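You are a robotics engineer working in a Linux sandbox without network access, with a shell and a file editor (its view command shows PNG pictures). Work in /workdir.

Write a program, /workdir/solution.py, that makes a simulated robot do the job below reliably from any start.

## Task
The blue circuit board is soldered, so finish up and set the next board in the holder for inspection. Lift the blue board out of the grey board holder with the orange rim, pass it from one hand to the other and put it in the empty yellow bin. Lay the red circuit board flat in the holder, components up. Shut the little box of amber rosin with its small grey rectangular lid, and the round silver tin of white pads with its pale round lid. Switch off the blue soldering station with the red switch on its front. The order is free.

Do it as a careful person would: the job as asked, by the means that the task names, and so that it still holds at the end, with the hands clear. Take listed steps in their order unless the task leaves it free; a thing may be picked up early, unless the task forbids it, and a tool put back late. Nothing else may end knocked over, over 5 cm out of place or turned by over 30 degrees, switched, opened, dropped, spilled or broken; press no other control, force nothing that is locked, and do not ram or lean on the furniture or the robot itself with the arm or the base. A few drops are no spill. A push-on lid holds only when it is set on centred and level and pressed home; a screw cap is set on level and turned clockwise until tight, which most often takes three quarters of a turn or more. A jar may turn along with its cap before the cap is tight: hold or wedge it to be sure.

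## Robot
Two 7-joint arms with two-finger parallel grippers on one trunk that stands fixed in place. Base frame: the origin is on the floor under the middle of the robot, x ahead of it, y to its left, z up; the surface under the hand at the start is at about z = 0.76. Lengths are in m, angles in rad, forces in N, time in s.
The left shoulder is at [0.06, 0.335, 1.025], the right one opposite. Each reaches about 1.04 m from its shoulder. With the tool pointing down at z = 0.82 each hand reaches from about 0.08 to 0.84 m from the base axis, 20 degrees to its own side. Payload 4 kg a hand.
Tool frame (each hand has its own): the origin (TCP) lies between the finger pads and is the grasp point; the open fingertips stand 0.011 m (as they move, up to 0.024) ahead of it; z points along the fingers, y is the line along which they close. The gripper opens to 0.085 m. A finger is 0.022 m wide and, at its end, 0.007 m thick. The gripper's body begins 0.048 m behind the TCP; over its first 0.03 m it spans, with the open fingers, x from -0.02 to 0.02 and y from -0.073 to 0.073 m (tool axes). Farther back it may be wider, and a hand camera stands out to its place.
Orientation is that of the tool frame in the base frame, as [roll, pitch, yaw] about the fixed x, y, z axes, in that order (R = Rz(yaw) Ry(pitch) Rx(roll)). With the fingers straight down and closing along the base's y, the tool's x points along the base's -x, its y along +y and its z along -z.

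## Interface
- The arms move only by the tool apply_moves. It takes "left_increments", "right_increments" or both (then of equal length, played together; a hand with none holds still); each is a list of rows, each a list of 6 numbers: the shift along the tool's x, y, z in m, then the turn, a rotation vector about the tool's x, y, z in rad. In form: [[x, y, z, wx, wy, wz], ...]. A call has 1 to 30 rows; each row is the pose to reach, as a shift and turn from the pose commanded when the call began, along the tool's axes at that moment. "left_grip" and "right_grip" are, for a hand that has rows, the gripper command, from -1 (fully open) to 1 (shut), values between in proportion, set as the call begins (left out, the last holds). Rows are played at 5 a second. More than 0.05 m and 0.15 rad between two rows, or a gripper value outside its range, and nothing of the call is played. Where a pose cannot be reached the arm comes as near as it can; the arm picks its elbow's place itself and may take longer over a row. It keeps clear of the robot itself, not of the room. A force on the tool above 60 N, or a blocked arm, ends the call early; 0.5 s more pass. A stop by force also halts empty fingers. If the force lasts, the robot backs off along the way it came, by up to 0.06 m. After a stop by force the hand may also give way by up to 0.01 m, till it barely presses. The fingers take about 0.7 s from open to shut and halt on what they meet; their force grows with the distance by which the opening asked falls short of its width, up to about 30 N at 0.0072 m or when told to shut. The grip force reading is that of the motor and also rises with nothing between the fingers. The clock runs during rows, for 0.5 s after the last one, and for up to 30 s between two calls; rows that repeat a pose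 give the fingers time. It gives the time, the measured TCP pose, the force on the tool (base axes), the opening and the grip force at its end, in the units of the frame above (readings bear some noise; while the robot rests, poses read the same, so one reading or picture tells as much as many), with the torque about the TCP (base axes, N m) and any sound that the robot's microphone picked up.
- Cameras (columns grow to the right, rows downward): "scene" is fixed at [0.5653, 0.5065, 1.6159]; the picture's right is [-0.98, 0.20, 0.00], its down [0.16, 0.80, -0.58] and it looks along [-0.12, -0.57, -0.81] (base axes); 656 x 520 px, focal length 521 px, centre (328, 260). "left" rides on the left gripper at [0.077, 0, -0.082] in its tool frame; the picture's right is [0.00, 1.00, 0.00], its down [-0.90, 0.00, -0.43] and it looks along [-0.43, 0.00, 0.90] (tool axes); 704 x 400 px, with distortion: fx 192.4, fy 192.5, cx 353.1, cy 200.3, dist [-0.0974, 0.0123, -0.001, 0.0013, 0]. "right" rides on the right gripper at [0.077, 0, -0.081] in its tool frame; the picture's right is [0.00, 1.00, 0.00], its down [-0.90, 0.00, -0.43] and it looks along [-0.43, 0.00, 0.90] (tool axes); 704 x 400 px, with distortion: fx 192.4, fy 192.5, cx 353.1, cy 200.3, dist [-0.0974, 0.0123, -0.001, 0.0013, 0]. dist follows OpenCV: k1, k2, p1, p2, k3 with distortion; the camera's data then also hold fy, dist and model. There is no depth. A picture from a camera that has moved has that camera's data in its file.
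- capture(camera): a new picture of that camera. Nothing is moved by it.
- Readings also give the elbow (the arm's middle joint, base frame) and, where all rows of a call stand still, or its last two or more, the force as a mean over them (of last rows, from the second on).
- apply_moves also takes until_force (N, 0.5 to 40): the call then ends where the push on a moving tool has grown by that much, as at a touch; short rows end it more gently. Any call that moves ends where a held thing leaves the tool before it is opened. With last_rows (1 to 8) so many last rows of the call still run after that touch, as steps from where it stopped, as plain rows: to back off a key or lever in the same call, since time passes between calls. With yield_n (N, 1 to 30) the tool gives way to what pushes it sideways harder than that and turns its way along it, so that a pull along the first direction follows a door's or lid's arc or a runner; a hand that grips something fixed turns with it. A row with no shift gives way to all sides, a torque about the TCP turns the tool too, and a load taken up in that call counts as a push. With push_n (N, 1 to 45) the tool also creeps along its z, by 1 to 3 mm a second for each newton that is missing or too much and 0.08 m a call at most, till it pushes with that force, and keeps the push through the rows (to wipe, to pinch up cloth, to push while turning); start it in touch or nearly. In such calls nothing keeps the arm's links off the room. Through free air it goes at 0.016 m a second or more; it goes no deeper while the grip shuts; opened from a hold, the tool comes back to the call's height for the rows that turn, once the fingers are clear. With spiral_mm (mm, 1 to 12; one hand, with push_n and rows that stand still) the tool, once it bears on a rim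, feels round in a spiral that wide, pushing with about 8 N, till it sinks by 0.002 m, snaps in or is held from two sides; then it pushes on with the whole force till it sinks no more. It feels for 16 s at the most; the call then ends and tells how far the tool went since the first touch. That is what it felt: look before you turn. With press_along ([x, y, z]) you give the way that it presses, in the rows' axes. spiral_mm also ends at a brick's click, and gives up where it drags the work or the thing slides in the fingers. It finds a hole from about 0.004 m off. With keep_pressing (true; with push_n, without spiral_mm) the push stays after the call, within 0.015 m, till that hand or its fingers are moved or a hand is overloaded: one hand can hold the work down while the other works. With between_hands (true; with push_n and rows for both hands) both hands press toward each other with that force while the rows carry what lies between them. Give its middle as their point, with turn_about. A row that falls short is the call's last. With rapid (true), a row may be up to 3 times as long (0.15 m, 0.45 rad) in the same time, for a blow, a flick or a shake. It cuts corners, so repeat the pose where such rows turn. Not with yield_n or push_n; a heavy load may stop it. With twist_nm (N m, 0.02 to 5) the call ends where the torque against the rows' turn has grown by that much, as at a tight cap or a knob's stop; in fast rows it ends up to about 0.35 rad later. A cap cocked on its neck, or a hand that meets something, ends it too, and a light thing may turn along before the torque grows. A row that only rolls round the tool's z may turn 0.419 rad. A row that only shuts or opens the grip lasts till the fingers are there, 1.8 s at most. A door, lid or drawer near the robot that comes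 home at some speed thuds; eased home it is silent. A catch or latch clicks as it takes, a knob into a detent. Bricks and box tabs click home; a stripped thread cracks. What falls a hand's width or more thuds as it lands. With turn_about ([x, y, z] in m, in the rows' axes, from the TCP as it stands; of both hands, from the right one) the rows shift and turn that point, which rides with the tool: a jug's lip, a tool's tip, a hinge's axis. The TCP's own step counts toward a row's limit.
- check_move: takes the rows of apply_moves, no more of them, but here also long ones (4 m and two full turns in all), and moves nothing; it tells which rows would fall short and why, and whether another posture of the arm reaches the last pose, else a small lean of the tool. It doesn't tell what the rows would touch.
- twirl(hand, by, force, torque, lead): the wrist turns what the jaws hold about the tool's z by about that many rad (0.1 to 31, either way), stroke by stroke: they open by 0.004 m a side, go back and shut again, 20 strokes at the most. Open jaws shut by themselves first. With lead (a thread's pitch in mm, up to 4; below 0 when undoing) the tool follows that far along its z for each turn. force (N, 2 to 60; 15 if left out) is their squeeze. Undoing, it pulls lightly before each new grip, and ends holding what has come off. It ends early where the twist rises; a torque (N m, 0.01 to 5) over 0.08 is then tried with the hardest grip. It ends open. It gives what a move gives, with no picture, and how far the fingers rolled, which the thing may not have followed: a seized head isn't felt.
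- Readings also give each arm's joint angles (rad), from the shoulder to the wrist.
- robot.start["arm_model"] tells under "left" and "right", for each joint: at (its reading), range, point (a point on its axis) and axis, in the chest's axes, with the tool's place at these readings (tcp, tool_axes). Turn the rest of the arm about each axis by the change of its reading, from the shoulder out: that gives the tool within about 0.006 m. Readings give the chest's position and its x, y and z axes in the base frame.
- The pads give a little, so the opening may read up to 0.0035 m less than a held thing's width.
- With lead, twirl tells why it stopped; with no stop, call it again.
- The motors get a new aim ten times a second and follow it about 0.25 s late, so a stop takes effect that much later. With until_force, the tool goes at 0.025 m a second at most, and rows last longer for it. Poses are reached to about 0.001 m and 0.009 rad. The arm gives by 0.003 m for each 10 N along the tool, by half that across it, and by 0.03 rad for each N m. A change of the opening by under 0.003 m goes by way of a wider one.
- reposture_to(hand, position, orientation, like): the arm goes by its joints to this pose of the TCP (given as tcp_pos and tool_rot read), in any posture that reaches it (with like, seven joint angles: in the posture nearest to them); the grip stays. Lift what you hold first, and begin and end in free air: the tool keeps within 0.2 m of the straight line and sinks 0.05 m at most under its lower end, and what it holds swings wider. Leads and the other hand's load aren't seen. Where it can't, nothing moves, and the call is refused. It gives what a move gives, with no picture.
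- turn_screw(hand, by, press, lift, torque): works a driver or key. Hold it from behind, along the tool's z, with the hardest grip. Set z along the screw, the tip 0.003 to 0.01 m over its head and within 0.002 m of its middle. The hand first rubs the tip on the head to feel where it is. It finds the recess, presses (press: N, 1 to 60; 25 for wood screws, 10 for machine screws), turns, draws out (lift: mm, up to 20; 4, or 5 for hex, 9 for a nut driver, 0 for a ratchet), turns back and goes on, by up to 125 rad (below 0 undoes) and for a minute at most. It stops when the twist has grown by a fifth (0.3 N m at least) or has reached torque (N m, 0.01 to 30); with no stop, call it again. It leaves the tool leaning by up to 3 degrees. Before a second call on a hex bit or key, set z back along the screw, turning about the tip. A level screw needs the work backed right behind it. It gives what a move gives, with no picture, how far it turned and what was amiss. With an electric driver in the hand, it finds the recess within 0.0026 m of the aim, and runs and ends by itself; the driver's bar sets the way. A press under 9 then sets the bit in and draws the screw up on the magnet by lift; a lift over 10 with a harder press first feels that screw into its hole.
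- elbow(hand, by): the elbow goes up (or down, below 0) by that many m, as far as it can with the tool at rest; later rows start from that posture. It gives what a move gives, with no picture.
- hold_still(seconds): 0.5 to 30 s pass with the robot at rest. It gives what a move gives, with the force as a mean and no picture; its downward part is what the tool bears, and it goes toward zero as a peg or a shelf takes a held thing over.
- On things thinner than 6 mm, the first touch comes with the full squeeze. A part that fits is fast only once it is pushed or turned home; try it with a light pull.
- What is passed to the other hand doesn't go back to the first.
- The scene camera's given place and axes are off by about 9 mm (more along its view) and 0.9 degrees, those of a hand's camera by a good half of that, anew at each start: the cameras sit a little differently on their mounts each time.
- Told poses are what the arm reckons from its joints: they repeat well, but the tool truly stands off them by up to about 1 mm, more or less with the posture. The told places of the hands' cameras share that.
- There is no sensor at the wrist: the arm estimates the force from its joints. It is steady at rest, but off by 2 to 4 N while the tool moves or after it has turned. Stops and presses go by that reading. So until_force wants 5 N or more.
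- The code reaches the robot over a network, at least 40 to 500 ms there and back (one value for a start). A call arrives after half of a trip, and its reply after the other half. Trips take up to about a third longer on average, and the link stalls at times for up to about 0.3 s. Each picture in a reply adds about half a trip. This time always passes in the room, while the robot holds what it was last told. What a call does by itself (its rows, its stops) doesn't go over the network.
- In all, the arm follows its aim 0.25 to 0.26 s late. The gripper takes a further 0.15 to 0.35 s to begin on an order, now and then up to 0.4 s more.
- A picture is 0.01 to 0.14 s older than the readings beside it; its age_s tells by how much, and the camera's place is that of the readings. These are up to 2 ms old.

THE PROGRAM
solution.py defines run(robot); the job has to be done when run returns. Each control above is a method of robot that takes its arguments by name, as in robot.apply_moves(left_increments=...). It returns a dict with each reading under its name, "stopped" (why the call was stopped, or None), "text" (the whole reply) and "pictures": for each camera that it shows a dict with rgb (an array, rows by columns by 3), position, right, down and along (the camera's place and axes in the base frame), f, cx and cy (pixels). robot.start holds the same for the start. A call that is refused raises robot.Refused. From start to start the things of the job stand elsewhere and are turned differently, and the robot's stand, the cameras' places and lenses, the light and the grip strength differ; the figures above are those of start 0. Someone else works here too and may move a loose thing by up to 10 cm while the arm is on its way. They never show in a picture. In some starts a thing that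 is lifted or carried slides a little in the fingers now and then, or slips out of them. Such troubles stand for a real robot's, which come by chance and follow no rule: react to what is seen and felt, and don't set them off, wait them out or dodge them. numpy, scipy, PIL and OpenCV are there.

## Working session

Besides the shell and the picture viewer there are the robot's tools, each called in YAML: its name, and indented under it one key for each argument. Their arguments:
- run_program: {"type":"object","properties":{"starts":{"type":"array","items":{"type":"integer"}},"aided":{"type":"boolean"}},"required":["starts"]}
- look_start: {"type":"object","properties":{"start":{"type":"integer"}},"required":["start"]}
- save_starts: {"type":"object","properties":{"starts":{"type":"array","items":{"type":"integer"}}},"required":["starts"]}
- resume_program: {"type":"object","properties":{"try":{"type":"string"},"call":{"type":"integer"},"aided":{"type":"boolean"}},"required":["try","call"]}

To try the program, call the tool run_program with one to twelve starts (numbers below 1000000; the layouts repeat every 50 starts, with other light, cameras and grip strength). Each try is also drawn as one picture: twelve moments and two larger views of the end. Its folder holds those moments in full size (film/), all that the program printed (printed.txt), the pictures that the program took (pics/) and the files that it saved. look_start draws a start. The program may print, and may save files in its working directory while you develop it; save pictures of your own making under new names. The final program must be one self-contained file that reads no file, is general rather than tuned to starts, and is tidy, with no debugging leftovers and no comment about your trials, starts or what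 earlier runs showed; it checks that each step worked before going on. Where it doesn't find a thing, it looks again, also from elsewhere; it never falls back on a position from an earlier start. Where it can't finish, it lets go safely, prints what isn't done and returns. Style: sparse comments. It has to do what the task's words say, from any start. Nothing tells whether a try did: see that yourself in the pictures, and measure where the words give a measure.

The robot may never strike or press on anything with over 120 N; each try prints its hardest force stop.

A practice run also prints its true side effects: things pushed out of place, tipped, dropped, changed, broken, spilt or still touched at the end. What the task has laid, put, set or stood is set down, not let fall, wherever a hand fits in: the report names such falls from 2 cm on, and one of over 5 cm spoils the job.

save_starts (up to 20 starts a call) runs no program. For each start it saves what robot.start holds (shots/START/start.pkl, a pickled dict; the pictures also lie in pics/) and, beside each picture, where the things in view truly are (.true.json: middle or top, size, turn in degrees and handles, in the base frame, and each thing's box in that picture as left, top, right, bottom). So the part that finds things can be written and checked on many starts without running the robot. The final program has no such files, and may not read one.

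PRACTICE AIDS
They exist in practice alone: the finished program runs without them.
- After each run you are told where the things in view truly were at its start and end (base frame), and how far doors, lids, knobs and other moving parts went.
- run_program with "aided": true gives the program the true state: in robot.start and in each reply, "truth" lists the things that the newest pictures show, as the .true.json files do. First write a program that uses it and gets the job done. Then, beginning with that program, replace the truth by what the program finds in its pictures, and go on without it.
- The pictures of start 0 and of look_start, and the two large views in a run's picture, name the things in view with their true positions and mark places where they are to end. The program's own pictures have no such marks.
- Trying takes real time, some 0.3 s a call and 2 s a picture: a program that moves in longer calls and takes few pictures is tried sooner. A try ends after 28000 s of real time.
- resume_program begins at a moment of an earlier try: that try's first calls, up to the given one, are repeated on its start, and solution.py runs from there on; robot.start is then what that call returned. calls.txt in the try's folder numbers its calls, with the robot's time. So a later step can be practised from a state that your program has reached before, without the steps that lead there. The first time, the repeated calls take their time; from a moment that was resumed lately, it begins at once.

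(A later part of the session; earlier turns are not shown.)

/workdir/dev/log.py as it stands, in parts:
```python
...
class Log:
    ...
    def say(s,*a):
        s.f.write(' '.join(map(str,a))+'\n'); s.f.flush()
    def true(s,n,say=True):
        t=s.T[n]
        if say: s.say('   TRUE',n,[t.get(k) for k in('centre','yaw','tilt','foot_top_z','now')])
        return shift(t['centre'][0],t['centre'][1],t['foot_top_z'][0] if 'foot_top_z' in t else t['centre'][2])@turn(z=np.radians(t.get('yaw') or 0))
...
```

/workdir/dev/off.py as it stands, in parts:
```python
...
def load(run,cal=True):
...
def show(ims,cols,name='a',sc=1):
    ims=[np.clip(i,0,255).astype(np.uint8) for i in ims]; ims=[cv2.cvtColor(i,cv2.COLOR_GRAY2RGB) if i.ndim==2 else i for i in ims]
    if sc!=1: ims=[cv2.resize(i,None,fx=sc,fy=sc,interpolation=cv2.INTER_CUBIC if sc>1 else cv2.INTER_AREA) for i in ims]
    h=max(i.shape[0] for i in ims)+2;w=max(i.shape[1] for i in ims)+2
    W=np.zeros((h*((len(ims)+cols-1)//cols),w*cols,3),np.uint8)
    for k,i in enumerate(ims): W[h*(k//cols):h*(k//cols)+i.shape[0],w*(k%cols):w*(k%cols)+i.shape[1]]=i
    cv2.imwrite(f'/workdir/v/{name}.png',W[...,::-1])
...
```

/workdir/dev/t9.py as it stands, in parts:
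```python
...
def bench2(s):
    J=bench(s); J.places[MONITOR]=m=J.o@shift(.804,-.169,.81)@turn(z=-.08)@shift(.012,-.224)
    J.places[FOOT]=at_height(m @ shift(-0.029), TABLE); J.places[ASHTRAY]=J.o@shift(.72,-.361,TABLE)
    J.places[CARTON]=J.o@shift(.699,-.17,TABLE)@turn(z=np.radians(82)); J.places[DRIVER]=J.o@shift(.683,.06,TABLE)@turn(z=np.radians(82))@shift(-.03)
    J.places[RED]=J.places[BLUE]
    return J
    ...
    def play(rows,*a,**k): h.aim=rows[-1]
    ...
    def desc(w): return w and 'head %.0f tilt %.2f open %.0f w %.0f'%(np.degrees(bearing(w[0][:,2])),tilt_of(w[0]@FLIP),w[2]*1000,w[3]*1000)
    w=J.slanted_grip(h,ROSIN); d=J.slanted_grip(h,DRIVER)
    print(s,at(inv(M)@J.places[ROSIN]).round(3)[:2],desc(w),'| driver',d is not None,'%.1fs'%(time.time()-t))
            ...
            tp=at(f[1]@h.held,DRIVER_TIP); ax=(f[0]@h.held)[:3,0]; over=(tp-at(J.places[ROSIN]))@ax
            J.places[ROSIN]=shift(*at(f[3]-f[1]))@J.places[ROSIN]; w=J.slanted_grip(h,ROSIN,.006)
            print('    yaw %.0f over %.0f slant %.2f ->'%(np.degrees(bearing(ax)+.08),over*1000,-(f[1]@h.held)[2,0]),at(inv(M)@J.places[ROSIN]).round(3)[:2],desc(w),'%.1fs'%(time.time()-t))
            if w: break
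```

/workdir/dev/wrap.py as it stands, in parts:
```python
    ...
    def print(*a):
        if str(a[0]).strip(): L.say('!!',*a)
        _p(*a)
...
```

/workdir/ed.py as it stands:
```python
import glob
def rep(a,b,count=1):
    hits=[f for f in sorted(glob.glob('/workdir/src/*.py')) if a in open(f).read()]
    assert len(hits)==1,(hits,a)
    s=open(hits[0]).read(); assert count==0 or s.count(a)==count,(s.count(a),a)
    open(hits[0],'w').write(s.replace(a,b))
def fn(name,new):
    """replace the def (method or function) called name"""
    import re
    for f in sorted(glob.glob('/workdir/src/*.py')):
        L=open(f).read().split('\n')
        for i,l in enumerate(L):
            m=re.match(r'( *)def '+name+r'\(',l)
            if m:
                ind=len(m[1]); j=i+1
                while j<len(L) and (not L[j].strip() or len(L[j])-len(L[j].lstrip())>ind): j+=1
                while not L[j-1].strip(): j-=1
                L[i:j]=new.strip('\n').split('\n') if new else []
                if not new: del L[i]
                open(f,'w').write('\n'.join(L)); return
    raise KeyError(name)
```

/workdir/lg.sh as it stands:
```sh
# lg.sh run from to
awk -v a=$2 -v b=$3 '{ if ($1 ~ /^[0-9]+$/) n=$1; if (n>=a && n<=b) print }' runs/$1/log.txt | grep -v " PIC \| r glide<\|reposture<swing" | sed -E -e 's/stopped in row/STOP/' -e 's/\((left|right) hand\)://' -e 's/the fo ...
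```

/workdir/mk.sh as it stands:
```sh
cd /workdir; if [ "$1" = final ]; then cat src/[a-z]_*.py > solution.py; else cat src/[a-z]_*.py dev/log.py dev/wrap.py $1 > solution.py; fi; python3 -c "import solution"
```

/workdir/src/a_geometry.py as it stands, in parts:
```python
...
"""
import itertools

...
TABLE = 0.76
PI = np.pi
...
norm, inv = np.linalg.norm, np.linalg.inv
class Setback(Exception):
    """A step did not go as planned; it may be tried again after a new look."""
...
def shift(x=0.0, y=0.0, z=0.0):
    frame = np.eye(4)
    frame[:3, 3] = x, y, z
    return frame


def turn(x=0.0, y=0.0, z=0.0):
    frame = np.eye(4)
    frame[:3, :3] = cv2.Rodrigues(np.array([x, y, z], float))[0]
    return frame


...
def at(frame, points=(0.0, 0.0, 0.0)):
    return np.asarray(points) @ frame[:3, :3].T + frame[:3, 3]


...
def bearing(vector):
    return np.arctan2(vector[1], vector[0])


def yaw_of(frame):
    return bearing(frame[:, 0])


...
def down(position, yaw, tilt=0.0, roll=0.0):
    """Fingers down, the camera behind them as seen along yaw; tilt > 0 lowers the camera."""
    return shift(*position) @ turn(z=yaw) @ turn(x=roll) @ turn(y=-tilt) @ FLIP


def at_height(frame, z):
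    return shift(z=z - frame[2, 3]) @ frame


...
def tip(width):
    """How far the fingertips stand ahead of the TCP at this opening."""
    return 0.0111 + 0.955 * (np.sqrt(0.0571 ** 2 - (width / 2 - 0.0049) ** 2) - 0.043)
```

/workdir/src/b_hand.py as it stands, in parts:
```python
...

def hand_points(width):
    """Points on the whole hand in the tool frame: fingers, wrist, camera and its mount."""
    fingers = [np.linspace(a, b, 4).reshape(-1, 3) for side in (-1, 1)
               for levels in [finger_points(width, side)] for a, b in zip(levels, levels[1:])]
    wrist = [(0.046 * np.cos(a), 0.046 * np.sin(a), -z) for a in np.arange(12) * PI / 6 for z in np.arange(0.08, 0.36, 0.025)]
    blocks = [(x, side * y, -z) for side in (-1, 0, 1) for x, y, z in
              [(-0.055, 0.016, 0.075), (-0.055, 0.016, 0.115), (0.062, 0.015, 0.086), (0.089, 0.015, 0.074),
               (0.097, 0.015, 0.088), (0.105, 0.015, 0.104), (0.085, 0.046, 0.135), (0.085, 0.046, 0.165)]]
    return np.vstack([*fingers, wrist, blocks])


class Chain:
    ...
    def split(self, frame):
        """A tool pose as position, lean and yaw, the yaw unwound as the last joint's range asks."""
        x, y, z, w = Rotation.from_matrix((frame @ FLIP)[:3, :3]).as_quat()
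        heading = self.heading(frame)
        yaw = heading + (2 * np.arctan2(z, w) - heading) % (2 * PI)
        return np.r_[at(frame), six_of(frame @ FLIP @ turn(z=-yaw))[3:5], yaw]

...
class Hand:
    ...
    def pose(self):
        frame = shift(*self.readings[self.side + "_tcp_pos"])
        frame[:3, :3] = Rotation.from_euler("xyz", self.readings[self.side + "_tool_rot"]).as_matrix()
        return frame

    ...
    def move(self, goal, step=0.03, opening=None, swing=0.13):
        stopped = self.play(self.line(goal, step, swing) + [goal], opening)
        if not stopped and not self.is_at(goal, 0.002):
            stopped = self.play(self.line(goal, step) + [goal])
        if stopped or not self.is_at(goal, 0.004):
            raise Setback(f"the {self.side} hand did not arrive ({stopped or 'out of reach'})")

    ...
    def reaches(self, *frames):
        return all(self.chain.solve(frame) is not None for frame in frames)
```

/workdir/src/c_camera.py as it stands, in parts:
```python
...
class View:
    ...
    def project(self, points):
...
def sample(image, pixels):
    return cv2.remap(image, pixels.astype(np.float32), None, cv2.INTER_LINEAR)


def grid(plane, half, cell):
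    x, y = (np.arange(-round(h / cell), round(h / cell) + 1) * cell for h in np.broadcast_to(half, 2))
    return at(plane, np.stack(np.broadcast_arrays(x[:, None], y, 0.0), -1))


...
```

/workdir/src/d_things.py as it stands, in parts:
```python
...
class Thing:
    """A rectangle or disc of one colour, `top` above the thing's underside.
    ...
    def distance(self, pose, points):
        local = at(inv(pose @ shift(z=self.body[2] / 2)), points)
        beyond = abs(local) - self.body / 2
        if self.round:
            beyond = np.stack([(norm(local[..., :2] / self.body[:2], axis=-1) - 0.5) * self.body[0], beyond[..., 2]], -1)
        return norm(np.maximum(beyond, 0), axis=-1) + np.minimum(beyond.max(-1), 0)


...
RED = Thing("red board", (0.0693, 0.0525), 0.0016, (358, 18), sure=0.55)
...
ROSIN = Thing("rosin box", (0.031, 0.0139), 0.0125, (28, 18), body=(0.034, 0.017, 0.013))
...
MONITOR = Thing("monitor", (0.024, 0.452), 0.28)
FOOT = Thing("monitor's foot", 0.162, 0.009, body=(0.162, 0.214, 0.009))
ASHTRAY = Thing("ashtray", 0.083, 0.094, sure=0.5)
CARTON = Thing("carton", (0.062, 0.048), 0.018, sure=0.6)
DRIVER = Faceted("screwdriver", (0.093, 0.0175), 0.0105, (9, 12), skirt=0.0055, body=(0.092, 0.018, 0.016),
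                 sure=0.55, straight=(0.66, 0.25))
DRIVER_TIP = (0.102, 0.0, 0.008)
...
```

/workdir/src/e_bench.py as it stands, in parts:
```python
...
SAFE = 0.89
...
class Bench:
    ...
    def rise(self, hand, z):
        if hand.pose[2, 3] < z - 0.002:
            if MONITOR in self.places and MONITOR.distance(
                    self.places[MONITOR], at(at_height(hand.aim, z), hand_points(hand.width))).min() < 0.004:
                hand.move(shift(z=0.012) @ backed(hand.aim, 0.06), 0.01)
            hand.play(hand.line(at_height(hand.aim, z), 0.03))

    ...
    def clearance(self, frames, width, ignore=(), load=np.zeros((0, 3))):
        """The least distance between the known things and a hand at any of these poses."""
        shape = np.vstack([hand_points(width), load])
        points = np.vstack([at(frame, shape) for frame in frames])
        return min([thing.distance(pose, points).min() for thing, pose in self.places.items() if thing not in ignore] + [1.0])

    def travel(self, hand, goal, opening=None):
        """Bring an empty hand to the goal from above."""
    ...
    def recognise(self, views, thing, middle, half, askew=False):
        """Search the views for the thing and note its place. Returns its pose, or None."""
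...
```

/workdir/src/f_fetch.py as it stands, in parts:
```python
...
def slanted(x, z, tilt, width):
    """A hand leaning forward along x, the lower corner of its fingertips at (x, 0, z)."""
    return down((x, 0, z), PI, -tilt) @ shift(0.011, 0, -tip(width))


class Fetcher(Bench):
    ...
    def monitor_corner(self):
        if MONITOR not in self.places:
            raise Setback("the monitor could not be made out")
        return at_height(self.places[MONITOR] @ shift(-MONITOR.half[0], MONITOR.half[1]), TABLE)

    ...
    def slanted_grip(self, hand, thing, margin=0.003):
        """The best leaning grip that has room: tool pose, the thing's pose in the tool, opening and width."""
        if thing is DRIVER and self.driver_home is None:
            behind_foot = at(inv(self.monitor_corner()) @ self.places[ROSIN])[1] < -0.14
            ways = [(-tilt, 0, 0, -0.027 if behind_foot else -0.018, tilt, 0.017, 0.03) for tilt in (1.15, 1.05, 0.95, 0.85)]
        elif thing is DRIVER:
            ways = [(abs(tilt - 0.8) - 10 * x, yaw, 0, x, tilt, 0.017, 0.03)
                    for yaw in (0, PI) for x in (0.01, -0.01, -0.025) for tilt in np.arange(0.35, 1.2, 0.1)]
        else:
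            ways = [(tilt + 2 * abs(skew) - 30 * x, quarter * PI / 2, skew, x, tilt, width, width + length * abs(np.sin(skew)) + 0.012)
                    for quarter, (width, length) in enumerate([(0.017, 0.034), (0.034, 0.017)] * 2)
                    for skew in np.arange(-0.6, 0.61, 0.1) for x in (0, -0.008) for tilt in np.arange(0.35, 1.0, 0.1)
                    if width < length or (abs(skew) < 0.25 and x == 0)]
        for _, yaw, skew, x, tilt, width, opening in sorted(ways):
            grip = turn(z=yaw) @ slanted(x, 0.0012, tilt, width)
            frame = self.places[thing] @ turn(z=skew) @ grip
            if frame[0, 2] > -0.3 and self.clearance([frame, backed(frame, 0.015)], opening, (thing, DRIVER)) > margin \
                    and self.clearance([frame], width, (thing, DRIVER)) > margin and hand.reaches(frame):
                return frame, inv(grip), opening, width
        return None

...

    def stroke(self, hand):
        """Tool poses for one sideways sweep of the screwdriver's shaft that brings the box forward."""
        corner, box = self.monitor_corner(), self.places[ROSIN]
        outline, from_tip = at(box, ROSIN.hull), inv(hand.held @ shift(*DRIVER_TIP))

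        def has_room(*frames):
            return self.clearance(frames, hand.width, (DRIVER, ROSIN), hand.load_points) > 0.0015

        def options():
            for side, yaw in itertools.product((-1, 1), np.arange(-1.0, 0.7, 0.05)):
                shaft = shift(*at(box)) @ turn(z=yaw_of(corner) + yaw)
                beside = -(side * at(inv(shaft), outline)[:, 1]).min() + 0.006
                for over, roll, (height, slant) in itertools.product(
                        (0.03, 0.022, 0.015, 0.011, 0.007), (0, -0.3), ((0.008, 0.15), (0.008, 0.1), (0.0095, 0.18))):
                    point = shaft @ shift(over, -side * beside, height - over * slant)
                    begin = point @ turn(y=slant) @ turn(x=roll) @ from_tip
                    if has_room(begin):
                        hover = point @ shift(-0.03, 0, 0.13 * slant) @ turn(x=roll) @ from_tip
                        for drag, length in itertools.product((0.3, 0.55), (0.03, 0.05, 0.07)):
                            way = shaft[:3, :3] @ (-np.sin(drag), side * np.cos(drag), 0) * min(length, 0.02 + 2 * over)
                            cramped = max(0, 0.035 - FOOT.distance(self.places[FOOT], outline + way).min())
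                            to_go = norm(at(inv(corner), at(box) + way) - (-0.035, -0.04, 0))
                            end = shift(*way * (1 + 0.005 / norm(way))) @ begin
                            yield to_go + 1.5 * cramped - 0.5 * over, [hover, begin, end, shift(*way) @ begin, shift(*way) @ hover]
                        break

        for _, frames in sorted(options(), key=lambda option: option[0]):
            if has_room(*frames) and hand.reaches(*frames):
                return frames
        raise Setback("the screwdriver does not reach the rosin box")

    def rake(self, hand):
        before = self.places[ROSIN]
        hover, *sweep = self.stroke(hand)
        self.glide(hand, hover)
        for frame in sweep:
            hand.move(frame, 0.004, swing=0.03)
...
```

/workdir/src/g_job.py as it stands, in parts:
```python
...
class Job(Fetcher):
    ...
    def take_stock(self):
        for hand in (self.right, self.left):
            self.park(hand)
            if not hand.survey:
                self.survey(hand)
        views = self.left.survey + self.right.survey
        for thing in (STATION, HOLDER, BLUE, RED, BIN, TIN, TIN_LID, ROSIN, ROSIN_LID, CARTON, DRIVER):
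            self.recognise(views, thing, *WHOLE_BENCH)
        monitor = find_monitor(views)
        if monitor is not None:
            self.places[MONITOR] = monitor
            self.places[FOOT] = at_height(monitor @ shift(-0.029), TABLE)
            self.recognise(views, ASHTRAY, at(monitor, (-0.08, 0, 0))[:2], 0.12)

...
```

```bash
cd /workdir && grep "!!\|clear -\|TRUE rosin box \[\|drag<\|Error" runs/022*/log.txt | uniq | cut -c1-130
```

```text
   TRUE rosin box [[0.757, -0.159, 0.766], 150.0, 0, [0.76, 0.773], None]
   TRUE rosin box [[0.752, -0.188, 0.766], 172.0, 0, [0.76, 0.773], None]
!! x 0.018 step 0.001 drag 0.5 moved [ -2.1 -29.4   0. ] angle 0.07
   TRUE rosin box [[0.752, -0.188, 0.766], 172.0, 0, [0.76, 0.773], None]
clear -0.0036469116713908193
   TRUE rosin box [[0.752, -0.188, 0.766], 172.0, 0, [0.76, 0.773], None]
   TRUE rosin box [[0.747, -0.217, 0.766], 174.0, 0, [0.76, 0.773], None]
!! x 0.06 step 0.0004 drag 0.5 moved [ -2.1 -29.4   0. ] angle 0.07
   TRUE rosin box [[0.747, -0.217, 0.766], 174.0, 0, [0.76, 0.773], None]
clear -7.267292505580802e-05
   TRUE rosin box [[0.747, -0.217, 0.766], 174.0, 0, [0.76, 0.773], None]
   TRUE rosin box [[0.742, -0.215, 0.766], 169.0, 0, [0.76, 0.773], None]
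!! x 0.06 step 0.001 drag 0.9 moved [-5.2  1.5  0. ] angle 1.85
35 PIC scene box<drag<_run
36 PIC right box<drag<_run
   TRUE rosin box [[0.742, -0.215, 0.766], 169.0, 0, [0.76, 0.773], None]
37 464s r move<drag<_run 609.4 -215.1 816.5 | 3.14 -1.00 0.00 F 2.5 0.4 -1.5 w 17.5 q -0.1 1.0 -0.6 2.3 -0.5 -1.3 0.5
38 468s r feel<drag<_run 609.9 -215.3 804.7 | 3.14 -1.00 0.00 F -1.3 0.4 1.0 w 17.5 q -0.1 1.1 -0.6 2.3 -0.5 -1.3 0.5
39 471s r drag<_run 625.1 -215.2 804.2 | 3.14 -1.00 0.00 F -3.6 1.0 -0.9 w 17.5 q -0.1 1.0 -0.6 2.2 -0.5 -1.3 0.5
40 473s r move<drag<_run 624.8 -215.2 815.1 | 3.14 -1.00 0.00 F -0.6 1.1 -0.8 w 17.5 q -0.1 1.0 -0.6 2.2 -0.5 -1.2 0.5
41 PIC scene box<drag<_run
42 PIC right box<drag<_run
   TRUE rosin box [[0.742, -0.215, 0.766], 169.0, 0, [0.76, 0.773], None]
!! drag 0.1 False -3.2 (0.015, 0, 0) moved [0. 0. 0.]
43 PIC scene box<drag<_run
44 PIC right box<drag<_run
   TRUE rosin box [[0.742, -0.215, 0.766], 169.0, 0, [0.76, 0.773], None]
45 478s r move<drag<_run 609.5 -215.2 816.6 | 3.14 -1.00 0.00 F 1.9 1.8 -0.1 w 17.5 q -0.1 1.0 -0.6 2.3 -0.5 -1.3 0.5
46 482s r feel<drag<_run 609.6 -215.8 804.3 | 3.14 -1.00 0.00 F -1.3 -0.6 -0.1 w 17.5 q -0.1 1.1 -0.6 2.3 -0.5 -1.3 0.5
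47 485s r drag<_run 609.8 -194.5 804.0 | 3.14 -1.00 0.00 F -2.6 -2.2 -1.1 w 17.5 q -0.0 1.1 -0.6 2.3 -0.6 -1.3 0.5
48 487s r move<drag<_run 609.9 -195.0 814.9 | 3.14 -1.00 0.00 F -1.7 -0.9 -1.9 w 15.6 q -0.0 1.0 -0.6 2.3 -0.6 -1.3 0.5
49 PIC scene box<drag<_run
50 PIC right box<drag<_run
   TRUE rosin box [[0.742, -0.215, 0.766], 169.0, 0, [0.76, 0.773], None]
!! drag 0.1 False -3.6 (0, 0.02, 0) moved [0. 0. 0.]
51 PIC scene box<drag<_run
52 PIC right box<drag<_run
   TRUE rosin box [[0.742, -0.215, 0.766], 169.0, 0, [0.76, 0.773], None]
clear -0.02108956282812509
   TRUE rosin box [[0.742, -0.215, 0.766], 169.0, 0, [0.76, 0.773], None]
```

```bash
cd /workdir && cat > /tmp/l.py <<'E'
import pickle,glob,numpy as np
T={}
for s in pickle.load(open('runs/020_start21/shots.pkl','rb'))[:22]: T.update(s['truth'])
for n,t in T.items():
    if 'ash' in n or 'monitor' in n or 'solid' in n or 'nut dr' in n or 'phone' in n: print(t)
E
python3 /tmp/l.py; cat > dev/t10.py <<'E'
exec(open('/workdir/dev/off.py').read())
V={v.n:v for v in load('runs/020_start21')}
M=shift(-.05,.05)@shift(.804,-.169,TABLE)@turn(z=-.08)
ims=[]
for n in (92,95,98,35,25,22):
    if n not in V: continue
    v=V[n]; c=at(M,(0.0,-.2,.03)); e=at(v.frame); z=(c-e)/norm(c-e); x=np.cross(z,(0,0,1)); x/=norm(x); y=np.cross(z,x)
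    P=shift(*c); P[:3,:3]=np.array([y,x,-z]).T
    im=sample(v.rgb,v.project(grid(P,(.08,.13),.0004))); im=255*(np.clip(im,0,255)/255)**.5
    def px(p):
        r=p-e; q=e+r*((c-e)@z)/(r@z); l=at(inv(P),q); return int((l[1]+.13)/.0004),int((l[0]+.08)/.0004)
    for u in (0,.02,.04,.06):
        for w in (-.18,-.2,-.22): cv2.circle(im,px(at(M,(u,w,.009))),1,(255,0,0) if w==-.2 else (0,255,0),-1)
    ims.append(im)
show(ims,2,'a',1)
E
python3 dev/t10.py
```

```text
{'name': 'solid state drive', 'centre': [0.735, -0.038, 0.763], 'size': [0.1, 0.07, 0.007], 'yaw': -6.0, 'tilt': 0, 'foot_top_z': [0.76, 0.767]}
{'name': 'ashtray collar', 'centre': [0.67, -0.311, 0.847], 'size': [0.083, 0.083, 0.013], 'yaw': -102.0, 'tilt': 0, 'foot_top_z': [0.84, 0.854]}
{'name': 'cup ashtray', 'centre': [0.67, -0.311, 0.805], 'size': [0.075, 0.073, 0.07], 'yaw': -102.0, 'tilt': 0, 'foot_top_z': [0.77, 0.84]}
{'name': 'monitor panel', 'centre': [0.746, -0.343, 0.95], 'handles': [[0.746, -0.343, 1.09]], 'moves': 'turns', 'axis': [0.08, 1.0, 0.0], 'pivot': [0.766, -0.345, 0.93], 'now': -0.0, 'shut_open': [0.0, 15.0]}
{'name': 'monitor', 'centre': [0.719, -0.34, 0.855], 'size': [0.214, 0.162, 0.19], 'yaw': -95.0, 'tilt': 0, 'foot_top_z': [0.76, 0.95]}
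{'name': 'phone battery', 'centre': [0.887, -0.089, 0.775], 'size': [0.061, 0.043, 0.005], 'yaw': -97.0, 'tilt': 37, 'foot_top_z': [0.76, 0.789]}
{'name': 'stubby nut driver', 'centre': [0.9, -0.122, 0.769], 'size': [0.073, 0.018, 0.018], 'yaw': -90.0, 'tilt': 0, 'foot_top_z': [0.76, 0.778]}
```

View /workdir/v/a.png

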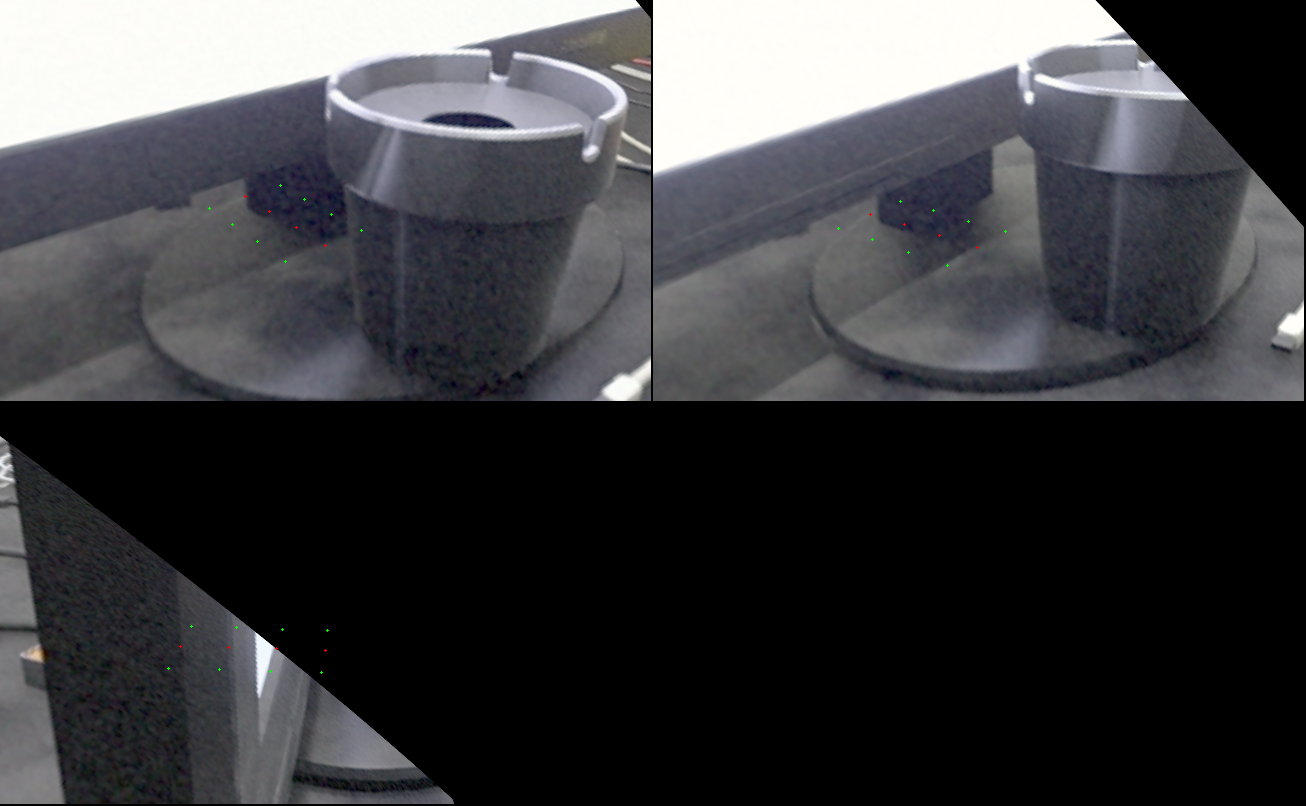

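```bash
cd /workdir && cat > dev/t12.py <<'E'
exec(open('/workdir/dev/t9.py').read().split("if __name__")[0])
J=bench2(21); h=J.right; M=J.monitor_corner()
for t in list(J.places):
    if t not in(MONITOR,FOOT,ASHTRAY,CARTON): del J.places[t]
HP=hand_points(.018)
def best(u,v,over,gts,rolls,x=-.027,side=1):
    for yaw in (np.arange(.7,-1.0,-.04) if side>0 else np.arange(-1.3,0.2,.04)):
        for gt,roll,slant in itertools.product(gts,rolls,(0.04,.1,.17,.25)):
            held=inv(slanted(x,.0012,gt,.017))
            f=M@shift(u,v)@turn(z=yaw)@shift(over,-side*.011,.009-over*slant)@turn(y=slant)@turn(x=roll)@inv(held@shift(*DRIVER_TIP))
            P=at(f,np.vstack([HP,at(held,DRIVER.hull)]))
            if P[:len(HP),2].min()<TABLE+.008: continue
            if all(t.distance(p,P).min()>.002 for t,p in J.places.items()) and h.reaches(f): return yaw,gt,roll,slant
for gts,rolls in (((1.15,),(0,-.3)),((1.15,),(0,-.2,-.4,-.6,-.8,-1.0)),((1.0,),(0,-.2,-.4,-.6,-.8,-1.0)),((0.85,),(0,-.2,-.4,-.6,-.8,-1.0))):
  for over in (.008,.014):
    for u,v in ((.101,-.183),(.107,-.173)):
        out=[]
        while v<-.08:
            b=best(u,v,over,gts,rolls)
            if b is None: out.append('STUCK'); break
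            out.append('(%.0f %.0f y%.2f r%.1f s%.2f)'%(u*1000,v*1000,b[0],b[2],b[3])); u-=.015*np.sin(b[0]); v+=.015*np.cos(b[0])
        print(gts,len(rolls),over,*out,flush=True)
E
time python3 dev/t12.py
```

```text
(1.15,) 2 0.008 (101 -183 y-0.50 r-0.3 s0.17) (108 -170 y-0.42 r-0.3 s0.17) (114 -156 y-0.42 r-0.3 s0.10) (120 -142 y-0.30 r-0.3 s0.10) (125 -128 y-0.22 r-0.3 s0.10) (128 -113 y-0.18 r0.0 s0.10) (131 -99 y-0.10 r0.0 s0.10) (132 -84 y-0.02 r0.0 s0.10)
(1.15,) 2 0.008 (107 -173 y-0.42 r-0.3 s0.17) (113 -159 y-0.46 r-0.3 s0.10) (120 -146 y-0.30 r-0.3 s0.10) (124 -132 y-0.26 r-0.3 s0.10) STUCK
(1.15,) 2 0.014 STUCK
(1.15,) 2 0.014 STUCK
(1.15,) 6 0.008 (101 -183 y-0.46 r-0.4 s0.17) (108 -170 y-0.42 r-0.2 s0.17) (114 -156 y-0.42 r-0.2 s0.10) (120 -142 y-0.26 r-0.4 s0.10) (124 -128 y-0.22 r-0.2 s0.10) (127 -113 y-0.18 r0.0 s0.10) (130 -98 y-0.10 r0.0 s0.10) (131 -83 y-0.02 r0.0 s0.10)
(1.15,) 6 0.008 (107 -173 y-0.42 r-0.4 s0.17) (113 -159 y-0.38 r-0.2 s0.17) (119 -145 y-0.30 r-0.4 s0.10) (123 -131 y-0.22 r-0.4 s0.10) (126 -116 y-0.14 r-0.4 s0.10) (128 -102 y-0.10 r-0.2 s0.10) (130 -87 y-0.02 r-0.2 s0.10)
(1.15,) 6 0.014 STUCK
(1.15,) 6 0.014 STUCK
(1.0,) 6 0.008 STUCK
(1.0,) 6 0.008 STUCK
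(1.0,) 6 0.014 STUCK
(1.0,) 6 0.014 STUCK
(0.85,) 6 0.008 STUCK
(0.85,) 6 0.008 STUCK
(0.85,) 6 0.014 STUCK
(0.85,) 6 0.014 STUCK
real	0m4.796s
user	0m4.899s
sys	0m0.068s
```

```bash
cd /workdir && cat > /tmp/e1.py <<'E'
import sys; sys.path.insert(0,'/workdir')
from ed import *
rep('ASHTRAY = Thing(','NECK = Thing("monitor\'s neck", (0.024, 0.058), 0.19)\nASHTRAY = Thing(')
rep("            self.recognise(views, ASHTRAY","            self.places[NECK] = at_height(monitor @ shift(0.024), TABLE)\n            self.recognise(views, ASHTRAY")
fn('stroke','''
    def stroke(self, hand):
        """Tool poses for one sweep of the screwdriver that brings the box forward; it slides square to the shaft."""
        corner, box = self.monitor_corner(), self.places[ROSIN]
        outline, from_tip = at(box, ROSIN.hull), inv(hand.held @ shift(*DRIVER_TIP))

        def has_room(*frames):
            return self.clearance(frames, hand.width, (DRIVER, ROSIN), hand.load_points) > 0.0015

        def cost(way):
            behind, left, _ = at(inv(corner), at(box) + way)
            cramped = max(0, 0.035 - FOOT.distance(self.places[FOOT], outline + way).min())
            astray = max(0, left + 0.015 + 0.4 * behind) + 0.6 * max(0, -0.09 - left)
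            return max(behind, -0.035) + 1.5 * cramped + astray

        def options():
            for side, yaw in itertools.product((-1, 1), np.arange(-0.9, 0.7, 0.05)):
                shaft = shift(*at(box)) @ turn(z=yaw_of(corner) + yaw)
                beside = -(side * at(inv(shaft), outline)[:, 1]).min() + 0.006
                for over, roll, (height, slant) in itertools.product(
                        (0.028, 0.022, 0.017, 0.012, 0.008), (0, -0.3), ((0.008, 0.15), (0.008, 0.1), (0.0095, 0.18))):
                    point = shaft @ shift(over, -side * beside, height - over * slant)
                    begin = point @ turn(y=slant) @ turn(x=roll) @ from_tip
                    if has_room(begin):
                        hover = point @ shift(-0.03, 0, 0.13 * slant) @ turn(x=roll) @ from_tip
                        for length in (0.02, 0.03, 0.045, 0.06):
                            way, slack = side * np.outer((length, beside - 0.01), shaft[:3, 1])
                            yield cost(way) - 0.8 * min(over, 0.024), [
                                hover, begin, shift(*way + slack) @ begin, shift(*way) @ begin, shift(*way) @ hover]
                        break

        for _, frames in sorted(options(), key=lambda option: option[0]):
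            if has_room(*frames) and hand.reaches(*frames):
                return frames
        raise Setback("the screwdriver does not reach the rosin box")
''')
rep('''            behind_foot = at(inv(self.monitor_corner()) @ self.places[ROSIN])[1] < -0.14
            ways = [(-tilt, 0, 0, -0.027 if behind_foot else -0.018, tilt, 0.017, 0.03) for tilt in (1.15, 1.05, 0.95, 0.85)]''',
'''            far = at(inv(self.monitor_corner()) @ self.places[ROSIN])[0] > 0.085
            ways = [(-tilt, 0, 0, -0.024 if far else -0.018, tilt, 0.017, 0.03) for tilt in (1.15, 1.05, 0.95, 0.85)]''')
E
python3 /tmp/e1.py; python3 - <<'E'
s=open('/workdir/dev/t9.py').read()
s=s.replace("    J.places[RED]=","    J.places[NECK]=at_height(m @ shift(0.024), TABLE)\n    J.places[RED]=")
s=s.replace("    w=J.slanted_grip(h,ROSIN); d=","    if at(inv(M)@J.places[ROSIN])[1]<-float(sys.argv[2]): J.places[ASHTRAY]=shift(*-float(sys.argv[1])*M[:3,1])@J.places[ASHTRAY]\n    w=J.slanted_grip(h,ROSIN); d=")
s=s.replace("J.places[ROSIN]=shift(*at(f[3]-f[1]))@J.places[ROSIN];","J.places[ROSIN]=shift(*at(f[3]-f[1])+at(J.places[ROSIN]))@turn(z=bearing(ax));")
s=s.replace(",desc(w),'%.1fs'%(time.time()-t))\n            if w",",'tip',at(inv(M)@f[2]@h.held,DRIVER_TIP).round(3)[:2],desc(w),'%.1fs'%(time.time()-t))\n            if w")
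open('/workdir/dev/t9.py','w').write(s)
E
python3 dev/t9.py .045 .13
```

```text
5 [ 0.073 -0.065] None | driver True 1.0s
    yaw -37 over 28 slant 0.15 -> [ 0.061 -0.081] tip [ 0.09 -0.09] None 11.8s
    yaw -40 over 28 slant 0.15 -> [ 0.048 -0.097] tip [ 0.076 -0.107] None 12.0s
    yaw 0 over 28 slant 0.18 -> [ 0.048 -0.067] tip [ 0.076 -0.077] None 10.8s
    yaw 9 over 28 slant 0.15 -> [ 0.044 -0.037] tip [ 0.073 -0.043] None 10.4s
    yaw -37 over 28 slant 0.15 -> [ 0.026 -0.061] tip [ 0.054 -0.07 ] None 8.1s
    yaw 14 over 28 slant 0.15 -> [ 0.018 -0.032] tip [ 0.048 -0.034] None 5.6s
    yaw -40 over 28 slant 0.15 -> [ 0.005 -0.047] tip [ 0.033 -0.057] head -16 tilt 0.85 open 45 w 17 6.3s
12 [ 0.065 -0.059] None | driver True 0.7s
    yaw -49 over 28 slant 0.15 -> [ 0.042 -0.079] tip [ 0.068 -0.093] None 7.8s
    yaw 6 over 28 slant 0.15 -> [ 0.038 -0.034] tip [ 0.067 -0.041] None 5.4s
    yaw -49 over 28 slant 0.15 -> [ 0.004 -0.064] tip [ 0.03  -0.078] head -19 tilt 0.85 open 48 w 17 6.0s
38 [ 0.071 -0.023] None | driver True 0.9s
    yaw -34 over 28 slant 0.15 -> [ 0.037 -0.073] tip [ 0.066 -0.08 ] None 5.5s
    yaw 9 over 28 slant 0.15 -> [ 0.03  -0.028] tip [ 0.06  -0.034] None 5.7s
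    yaw -37 over 28 slant 0.15 -> [ 0.012 -0.052] tip [ 0.041 -0.061] None 6.7s
    yaw 17 over 28 slant 0.15 -> [ 0.003 -0.024] tip [ 0.033 -0.025] head 13 tilt 0.85 open 29 w 17 5.9s
30 [ 0.105 -0.116] None | driver True 3.4s
    yaw -11 over 12 slant 0.15 -> [ 0.111 -0.087] tip [ 0.121 -0.099] None 9.7s
    yaw -3 over 28 slant 0.10 -> [ 0.11  -0.107] tip [ 0.139 -0.098] None 9.5s
    the screwdriver does not reach the rosin box
9 [ 0.107 -0.173] None | driver True 3.2s
    the screwdriver does not reach the rosin box
21 [ 0.101 -0.183] None | driver True 1.4s
    yaw -14 over 8 slant 0.18 -> [ 0.108 -0.153] tip [ 0.113 -0.165] None 10.3s
    the screwdriver does not reach the rosin box
```

```bash
cd /workdir && cat > /tmp/e1.py <<'E'
import sys; sys.path.insert(0,'/workdir')
from ed import *
rep('''                for over, roll, (height, slant) in itertools.product(
                        (0.028, 0.022, 0.017, 0.012, 0.008), (0, -0.3), ((0.008, 0.15), (0.008, 0.1), (0.0095, 0.18))):
                    point = shaft @ shift(over, -side * beside, height - over * slant)''','''                for over, roll, slant in itertools.product((0.028, 0.022, 0.017, 0.012, 0.008), (0, -0.3), (0.15, 0.12, 0.09)):
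                    point = shaft @ shift(over, -side * beside, 0.009 - over * slant)''')
rep("hover = point @ shift(-0.03, 0, 0.13 * slant) @ turn(x=roll) @ from_tip","hover = at_height(point, TABLE + 0.028) @ shift(-0.01) @ turn(y=0.03) @ turn(x=roll) @ from_tip")
rep("def hand_points(width):","@functools.lru_cache(64)\ndef hand_points(width):")
rep("import itertools","import functools\nimport itertools")
rep('''        return min([thing.distance(pose, points).min() for thing, pose in self.places.items() if thing not in ignore] + [1.0])''',
'''        low, high = points.min(0), points.max(0)
        return min([thing.distance(pose, points).min() for thing, pose in self.places.items() if thing not in ignore
                    and norm((np.clip(pose[:3, 3], low, high) - pose[:3, 3])[:2]) < norm(thing.body[:2]) / 2 + 0.03] + [0.03])''')
E
python3 /tmp/e1.py; python3 dev/t9.py .045 .1 > /tmp/o1 &  python3 dev/t9.py .07 .1 > /tmp/o2; wait; cat /tmp/o1; sed -n '/^30/,$p' /tmp/o2
```

```text
5 [ 0.073 -0.065] None | driver True 0.4s
    yaw -37 over 28 slant 0.15 -> [ 0.061 -0.081] tip [ 0.09 -0.09] None 6.2s
    yaw -40 over 28 slant 0.15 -> [ 0.048 -0.097] tip [ 0.076 -0.107] None 6.0s
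    yaw -6 over 28 slant 0.12 -> [ 0.05  -0.077] tip [ 0.077 -0.089] None 4.2s
    yaw 6 over 28 slant 0.15 -> [ 0.046 -0.032] tip [ 0.075 -0.039] None 4.1s
    yaw -37 over 28 slant 0.15 -> [ 0.019 -0.068] tip [ 0.047 -0.077] head -7 tilt 0.95 open 48 w 17 4.5s
12 [ 0.065 -0.059] None | driver True 0.2s
    yaw -49 over 28 slant 0.15 -> [ 0.042 -0.079] tip [ 0.068 -0.093] None 4.7s
    yaw 6 over 28 slant 0.15 -> [ 0.038 -0.034] tip [ 0.067 -0.041] None 4.3s
    yaw -49 over 28 slant 0.15 -> [ 0.004 -0.064] tip [ 0.03  -0.078] head -19 tilt 0.85 open 48 w 17 4.7s
38 [ 0.071 -0.023] None | driver True 0.5s
    yaw -34 over 28 slant 0.15 -> [ 0.037 -0.073] tip [ 0.066 -0.08 ] None 4.6s
    yaw 9 over 28 slant 0.15 -> [ 0.03  -0.028] tip [ 0.06  -0.034] None 4.1s
    yaw -37 over 28 slant 0.15 -> [ 0.012 -0.052] tip [ 0.041 -0.061] None 6.4s
    yaw 20 over 28 slant 0.09 -> [ 0.002 -0.024] tip [ 0.032 -0.024] head 15 tilt 0.85 open 29 w 17 5.2s
30 [ 0.105 -0.116] None | driver True 2.1s
    yaw -3 over 28 slant 0.15 -> [ 0.106 -0.096] tip [ 0.134 -0.107] None 6.4s
    yaw 3 over 28 slant 0.12 -> [ 0.105 -0.066] tip [ 0.133 -0.075] None 5.2s
    yaw -6 over 28 slant 0.12 -> [ 0.103 -0.086] tip [ 0.132 -0.079] None 5.0s
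    yaw 6 over 28 slant 0.12 -> [ 0.1   -0.056] tip [ 0.129 -0.063] None 5.4s
    yaw -32 over 28 slant 0.12 -> [ 0.084 -0.082] tip [ 0.113 -0.088] None 5.4s
    yaw 11 over 28 slant 0.15 -> [ 0.078 -0.052] tip [ 0.108 -0.056] None 4.7s
    yaw -34 over 28 slant 0.15 -> [ 0.053 -0.089] tip [ 0.082 -0.097] None 5.1s
    yaw 6 over 28 slant 0.15 -> [ 0.048 -0.045] tip [ 0.077 -0.052] None 3.9s
9 [ 0.107 -0.173] None | driver True 1.8s
    the screwdriver does not reach the rosin box
21 [ 0.101 -0.183] None | driver True 0.7s
    yaw -20 over 8 slant 0.15 -> [ 0.108 -0.164] tip [ 0.112 -0.176] None 6.0s
    yaw -14 over 8 slant 0.15 -> [ 0.113 -0.144] tip [ 0.118 -0.156] None 5.9s
    the screwdriver does not reach the rosin box
30 [ 0.105 -0.116] None | driver True 1.9s
    yaw 6 over 22 slant 0.15 -> [ 0.099 -0.056] tip [ 0.122 -0.064] None 5.4s
    yaw -32 over 28 slant 0.12 -> [ 0.084 -0.082] tip [ 0.113 -0.088] None 5.1s
    yaw 17 over 28 slant 0.15 -> [ 0.07  -0.039] tip [ 0.1  -0.04] None 4.3s
    yaw -34 over 28 slant 0.15 -> [ 0.045 -0.076] tip [ 0.074 -0.084] None 4.7s
    yaw 23 over 22 slant 0.15 -> [ 0.022 -0.021] tip [ 0.046 -0.021] None 4.2s
    yaw -37 over 28 slant 0.15 -> [ 0.01  -0.037] tip [ 0.038 -0.046] None 5.4s
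    yaw 37 over 28 slant 0.15 -> [-0.018 -0.001] tip [0.011 0.008] head 33 tilt 0.75 open 29 w 17 4.5s
9 [ 0.107 -0.173] None | driver True 2.0s
    yaw -14 over 8 slant 0.15 -> [ 0.114 -0.144] tip [ 0.12  -0.156] None 6.3s
    yaw 0 over 17 slant 0.15 -> [ 0.114 -0.084] tip [ 0.131 -0.094] None 6.0s
    yaw -40 over 8 slant 0.09 -> [ 0.076 -0.13 ] tip [ 0.088 -0.127] None 5.4s
    yaw 3 over 8 slant 0.15 -> [ 0.073 -0.07 ] tip [ 0.081 -0.079] None 4.6s
    yaw -49 over 28 slant 0.15 -> [ 0.058 -0.083] tip [ 0.084 -0.098] None 4.9s
    yaw 20 over 22 slant 0.15 -> [ 0.037 -0.027] tip [ 0.061 -0.029] None 4.0s
    yaw -49 over 28 slant 0.15 -> [-0.008 -0.066] tip [ 0.018 -0.081] head -36 tilt 0.85 open 39 w 17 4.8s
21 [ 0.101 -0.183] None | driver True 0.7s
    yaw -14 over 8 slant 0.15 -> [ 0.112 -0.139] tip [ 0.117 -0.151] None 5.6s
    yaw 0 over 22 slant 0.15 -> [ 0.112 -0.079] tip [ 0.134 -0.089] None 5.7s
    the screwdriver does not reach the rosin box
```

```bash
cd /workdir && cat > dev/t12.py <<'E'
exec(open('/workdir/dev/t9.py').read().split("if __name__")[0])
J=bench2(21); h=J.right; M=J.monitor_corner()
J.places[ASHTRAY]=M@shift(-.053,-.29)
HP=hand_points(.018); held=inv(slanted(-.024,.0012,1.15,.017)); L=at(held,DRIVER.hull)
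for u,v,side,yaws in ((.107,-.173,1,(-.3,-.2,-.1)),(.101,-.183,1,(-.4,-.3,-.2)),(.112,-.14,1,(0,.1,.2,.3)),(.112,-.08,1,(.1,.3,.5)),(.112,-.08,-1,(-.2,-.4,-.6))):
  for yaw in yaws:
    out=[]
    for slant in (.07,.1,.13,.16):
        ok=None
        for over in np.arange(.004,.04,.002):
            f=M@shift(u,v)@turn(z=yaw)@shift(over,-side*.016,.009-over*slant)@turn(y=slant)@inv(held@shift(*DRIVER_TIP))
            S=np.vstack([HP,L]); P=at(f,S); d,t=min(((t.distance(p,P).min(),t) for t,p in J.places.items() if t not in(DRIVER,ROSIN)),key=lambda x:x[0])
            why=t.name[-5:]+str((S[t.distance(J.places[t],P).argmin()]*1000).round().astype(int).tolist()).replace(' ','') if d<.0015 else None if h.reaches(f) else 'reach'
            if not why: ok=over
            elif ok: break
        out.append('%s %s'%(ok and round(ok*1000),why))
    print(u,v,side,yaw,'|',' | '.join(out))
E
python3 dev/t12.py
```

```text
0.107 -0.173 1 -0.3 | None  foot[0,5,52] | None nitor[14,-36,-21] | None nitor[14,-36,-21] | 14 nitor[11,-22,4]
0.107 -0.173 1 -0.2 | None  foot[0,5,52] | None  foot[0,5,52] | None nitor[13,-31,-12] | 14  foot[10,4,74]
0.107 -0.173 1 -0.1 | None  foot[0,5,52] | None  foot[0,5,52] | None nitor[13,-31,-12] | 14  foot[10,4,74]
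0.101 -0.183 1 -0.4 | None  foot[5,4,63] | None  foot[5,4,63] | None nitor[14,-36,-21] | 14  foot[10,4,74]
0.101 -0.183 1 -0.3 | None  foot[5,4,63] | None  foot[5,4,63] | None nitor[13,-31,-12] | 14  foot[10,4,74]
0.101 -0.183 1 -0.2 | None  foot[5,4,63] | None  foot[5,4,63] | None  foot[5,4,63] | 10  neck[17,9,71]
0.112 -0.14 1 0 | None  foot[-5,5,41] | None  foot[-5,5,41] | 12  foot[5,4,63] | 16 nitor[11,-9,4]
0.112 -0.14 1 0.1 | None  foot[-5,5,41] | None nitor[14,36,-21] | 12  foot[5,4,63] | 12 nitor[11,22,4]
0.112 -0.14 1 0.2 | None htray[-20,65,-70] | None nitor[14,36,-21] | None nitor[14,36,-21] | None nitor[14,36,-21]
0.112 -0.14 1 0.3 | None htray[-20,65,-70] | None htray[-20,65,-70] | None nitor[18,55,-40] | None nitor[89,15,-74]
0.112 -0.08 1 0.1 | 6  foot[-11,16,24] | 26 nitor[13,31,-12] | 18 nitor[12,27,-4] | 12 nitor[11,22,4]
0.112 -0.08 1 0.3 | None nitor[16,46,-30] | 12 nitor[13,31,-12] | 6 nitor[12,27,-4] | None nitor[89,15,-74]
0.112 -0.08 1 0.5 | None nitor[20,65,-70] | None nitor[97,15,-88] | None nitor[18,9,-40] | None nitor[105,15,-104]
0.112 -0.08 -1 -0.2 | None nitor[14,-9,-21] | 20 nitor[13,-31,-12] | 12 nitor[12,-27,-4] | 6 nitor[11,-22,4]
0.112 -0.08 -1 -0.4 | None nitor[16,-9,-30] | 12 nitor[13,-9,-12] | 4 nitor[12,-9,-4] | None nitor[89,0,-74]
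0.112 -0.08 -1 -0.6 | 20 nitor[14,9,-21] | 10 nitor[13,9,-12] | None nitor[89,15,-74] | None nitor[97,15,-88]
```

```bash
cd /workdir && cp -r src /tmp/src_bak2 && sh lg.sh 020_start21 99 106 140; cat > dev/x2.py <<'E'

def _run(robot):
    J=Job(robot); h=J.right
    def mon():
        robot.capture(camera='scene'); robot.capture(camera='right'); robot.true('cup ashtray'); robot.true('rosin box'); robot.say(robot.T['monitor panel'])
        return robot.true('monitor')@turn(z=PI/2)
    def push(end,angle):
        f=mon(); piv=f@shift(0,-end*.03)
        def pose(a,gap=0):
            m=piv@turn(z=a)@inv(piv)@f
            return down(at(m,(.017-gap,end*.205,.068)),PI+.6*yaw_of(m),-1.15)@shift(-.011,0,-tip(0))
        J.travel(h,pose(0,.06),0); h.move(pose(0,.005),.008)
        h.play([pose(a) for a in np.linspace(0,angle,60)]); h.move(pose(angle,.09),.01); J.rise(h,SAFE)
    push(1,-.4); push(1,-.4); mon()
    h.move(shift(-.25,0,0)@h.aim); mon(); h.move(shift(-.05,-.2,0)@h.aim)
    push(-1,.8); mon()
    for n,t in robot.T.items():
        if t.get('foot_top_z',[0,0])[1]>.795 and t['centre'][1]<-.2: robot.say(t)
E
sh mk.sh dev/x2.py
```

```text
100 218s r move<glide<peer 829.9 -36.9 809.3 | 3.13 -1.15 -0.07 F 2.1 -1.0 1.2 w 17.9 q 1.1 1.4 1.1 1.3 -0.1 -0.1 -1.1
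  ## rec rosin box 839.7 -307.5 760.0 yaw 154.4 tilt 0.0 ERR -0.3 -0.5 0.5 yaw 0.4 tt 0 shares [1.0, 0.29, 0.27]
103 226s r move<glide<peer 680.2 -24.9 809.2 | 3.13 -1.15 -0.07 F 3.7 -0.9 1.6 w 17.9 q 1.4 1.4 1.1 1.8 -0.2 -0.2 -1.2
104 229s r rise<travel<glide 679.7 -24.3 890.0 | 3.13 -1.15 -0.07 F 2.3 -0.5 -0.6 w 17.9 q 1.4 1.2 1.1 1.8 -0.1 -0.1 -1.1
105 230s r move<swing<travel 654.7 -37.0 889.8 | 3.05 -0.96 0.27 F 1.7 0.8 -1.2 w 17.9 q 1.2 0.9 0.9 1.9 0.3 -0.3 -0.9
106 232s r move<swing<travel 629.5 -49.7 890.3 | 3.09 -0.85 0.55 F 0.2 -1.1 1.2 w 17.9 q 0.9 0.7 0.6 2.0 0.8 -0.5 -0.9
```

resume_program:
  try: "020_start21"
  call: 103
  aided: true

```text
start 21: the program ran to its end; ended at 227 s after 2 calls; force stops 0; side effects: none; picture: runs/023_start21/film.png
truly, at the start (base frame, m): blue power board middle [0.53, 0.12, 0.779], turned -90.0 degrees; yellow parts bin middle [0.279, 0.343, 0.79], turned 59.0 degrees; salvaged circuit board middle [0.399, -0.013, 0.765], turned 70.0 degrees; board holder bed top [0.53, 0.12, 0.774], turned -90.0 degrees; rosin box middle [0.84, -0.307, 0.766], turned -26.0 degrees; alcohol pad tin middle [0.265, -0.023, 0.771], turned 54.0 degrees; soldering station switch middle [0.693, 0.134, 0.803], turned to 12.0 degrees (shut -12.0, open 12.0); soldering iron middle [0.656, 0.29, 0.803], turned -90.0 degrees; rechargeable cell middle [0.528, 0.331, 0.767], turned -113.0 degrees; iron cord middle [0.57, 0.245, 0.771]; rechargeable cell middle [0.516, 0.364, 0.767], turned -82.0 degrees; card reader middle [0.476, -0.14, 0.764], turned 77.0 degrees; drive caddy middle [0.416, -0.244, 0.785], turned -96.0 degrees; laptop fan wheel middle [0.299, -0.204, 0.785], turned to 0.0 degrees (shut 0.0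, open 360.0); board holder middle [0.53, 0.12, 0.77], turned -90.0 degrees; brass wool middle [0.64, 0.363, 0.779], slid to -0.0 (shut 0.0, open 0.011)
truly, at the end (base frame, m): blue power board middle [0.53, 0.12, 0.779], turned -90.0 degrees; yellow parts bin middle [0.279, 0.343, 0.79], turned 59.0 degrees; salvaged circuit board middle [0.399, -0.013, 0.765], turned 70.0 degrees; board holder bed top [0.53, 0.12, 0.774], turned -90.0 degrees; rosin box middle [0.84, -0.307, 0.766], turned -26.0 degrees; alcohol pad tin middle [0.265, -0.023, 0.771], turned 54.0 degrees; soldering station switch middle [0.693, 0.134, 0.803], turned to 12.0 degrees (shut -12.0, open 12.0); solid state drive middle [0.735, -0.038, 0.763], turned -6.0 degrees; paste pot lid middle [0.7, 0.055, 0.78], turned -90.0 degrees; thermal paste pot middle [0.7, 0.055, 0.769], turned -90.0 degrees; screw carton lid middle [0.649, -0.12, 0.777], turned -98.0 degrees; small screw carton middle [0.649, -0.12, 0.768], turned -98.0 degrees; cross screwdriver middle [0.633, 0.11, 0.768], turned 82.0 degrees; heat sink middle [0.79, 0.05, 0.776], turned -80.0 degrees; iron heat dial middle [0.683, 0.174, 0.8], turned to -120.0 degrees (shut -120.0, open 120.0); soldering station middle [0.76, 0.17, 0.807], turned -90.0 degrees
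truly, parts that move: soldering station switch turns from -12 (shut) to 12 (open) degrees: 12 at the start, 12 to 12 on the way, 12 at the end; laptop fan wheel turns from 0 (shut) to 360 (open) degrees: 0 at the start, 0 to 0 on the way, 0 at the end; brass wool slides from 0 (shut) to 11 (open) mm: -0 at the start, -0 to -0 on the way, -0 at the end; battery lock slider slides from 0 (shut) to 3 (open) mm: 0 at the start, 0 to 0 on the way, 0 at the end; laptop lid turns from 0 (shut) to 130 (open) degrees: -0 at the start, -0 to -0 on the way, -0 at the end; mouse main button slides from 0 (shut) to 1 (open) mm: -0 at the start, -0 to -0 on the way, -0 at the end; mouse wheel turns from 0 (shut) to 360 (open) degrees: 0 at the start, 0 to 0 on the way, 0 at the end; mouse menu button slides from 0 (shut) to 1 (open) mm: -0 at the start, -0 to -0 on the way, -0 at the end
```

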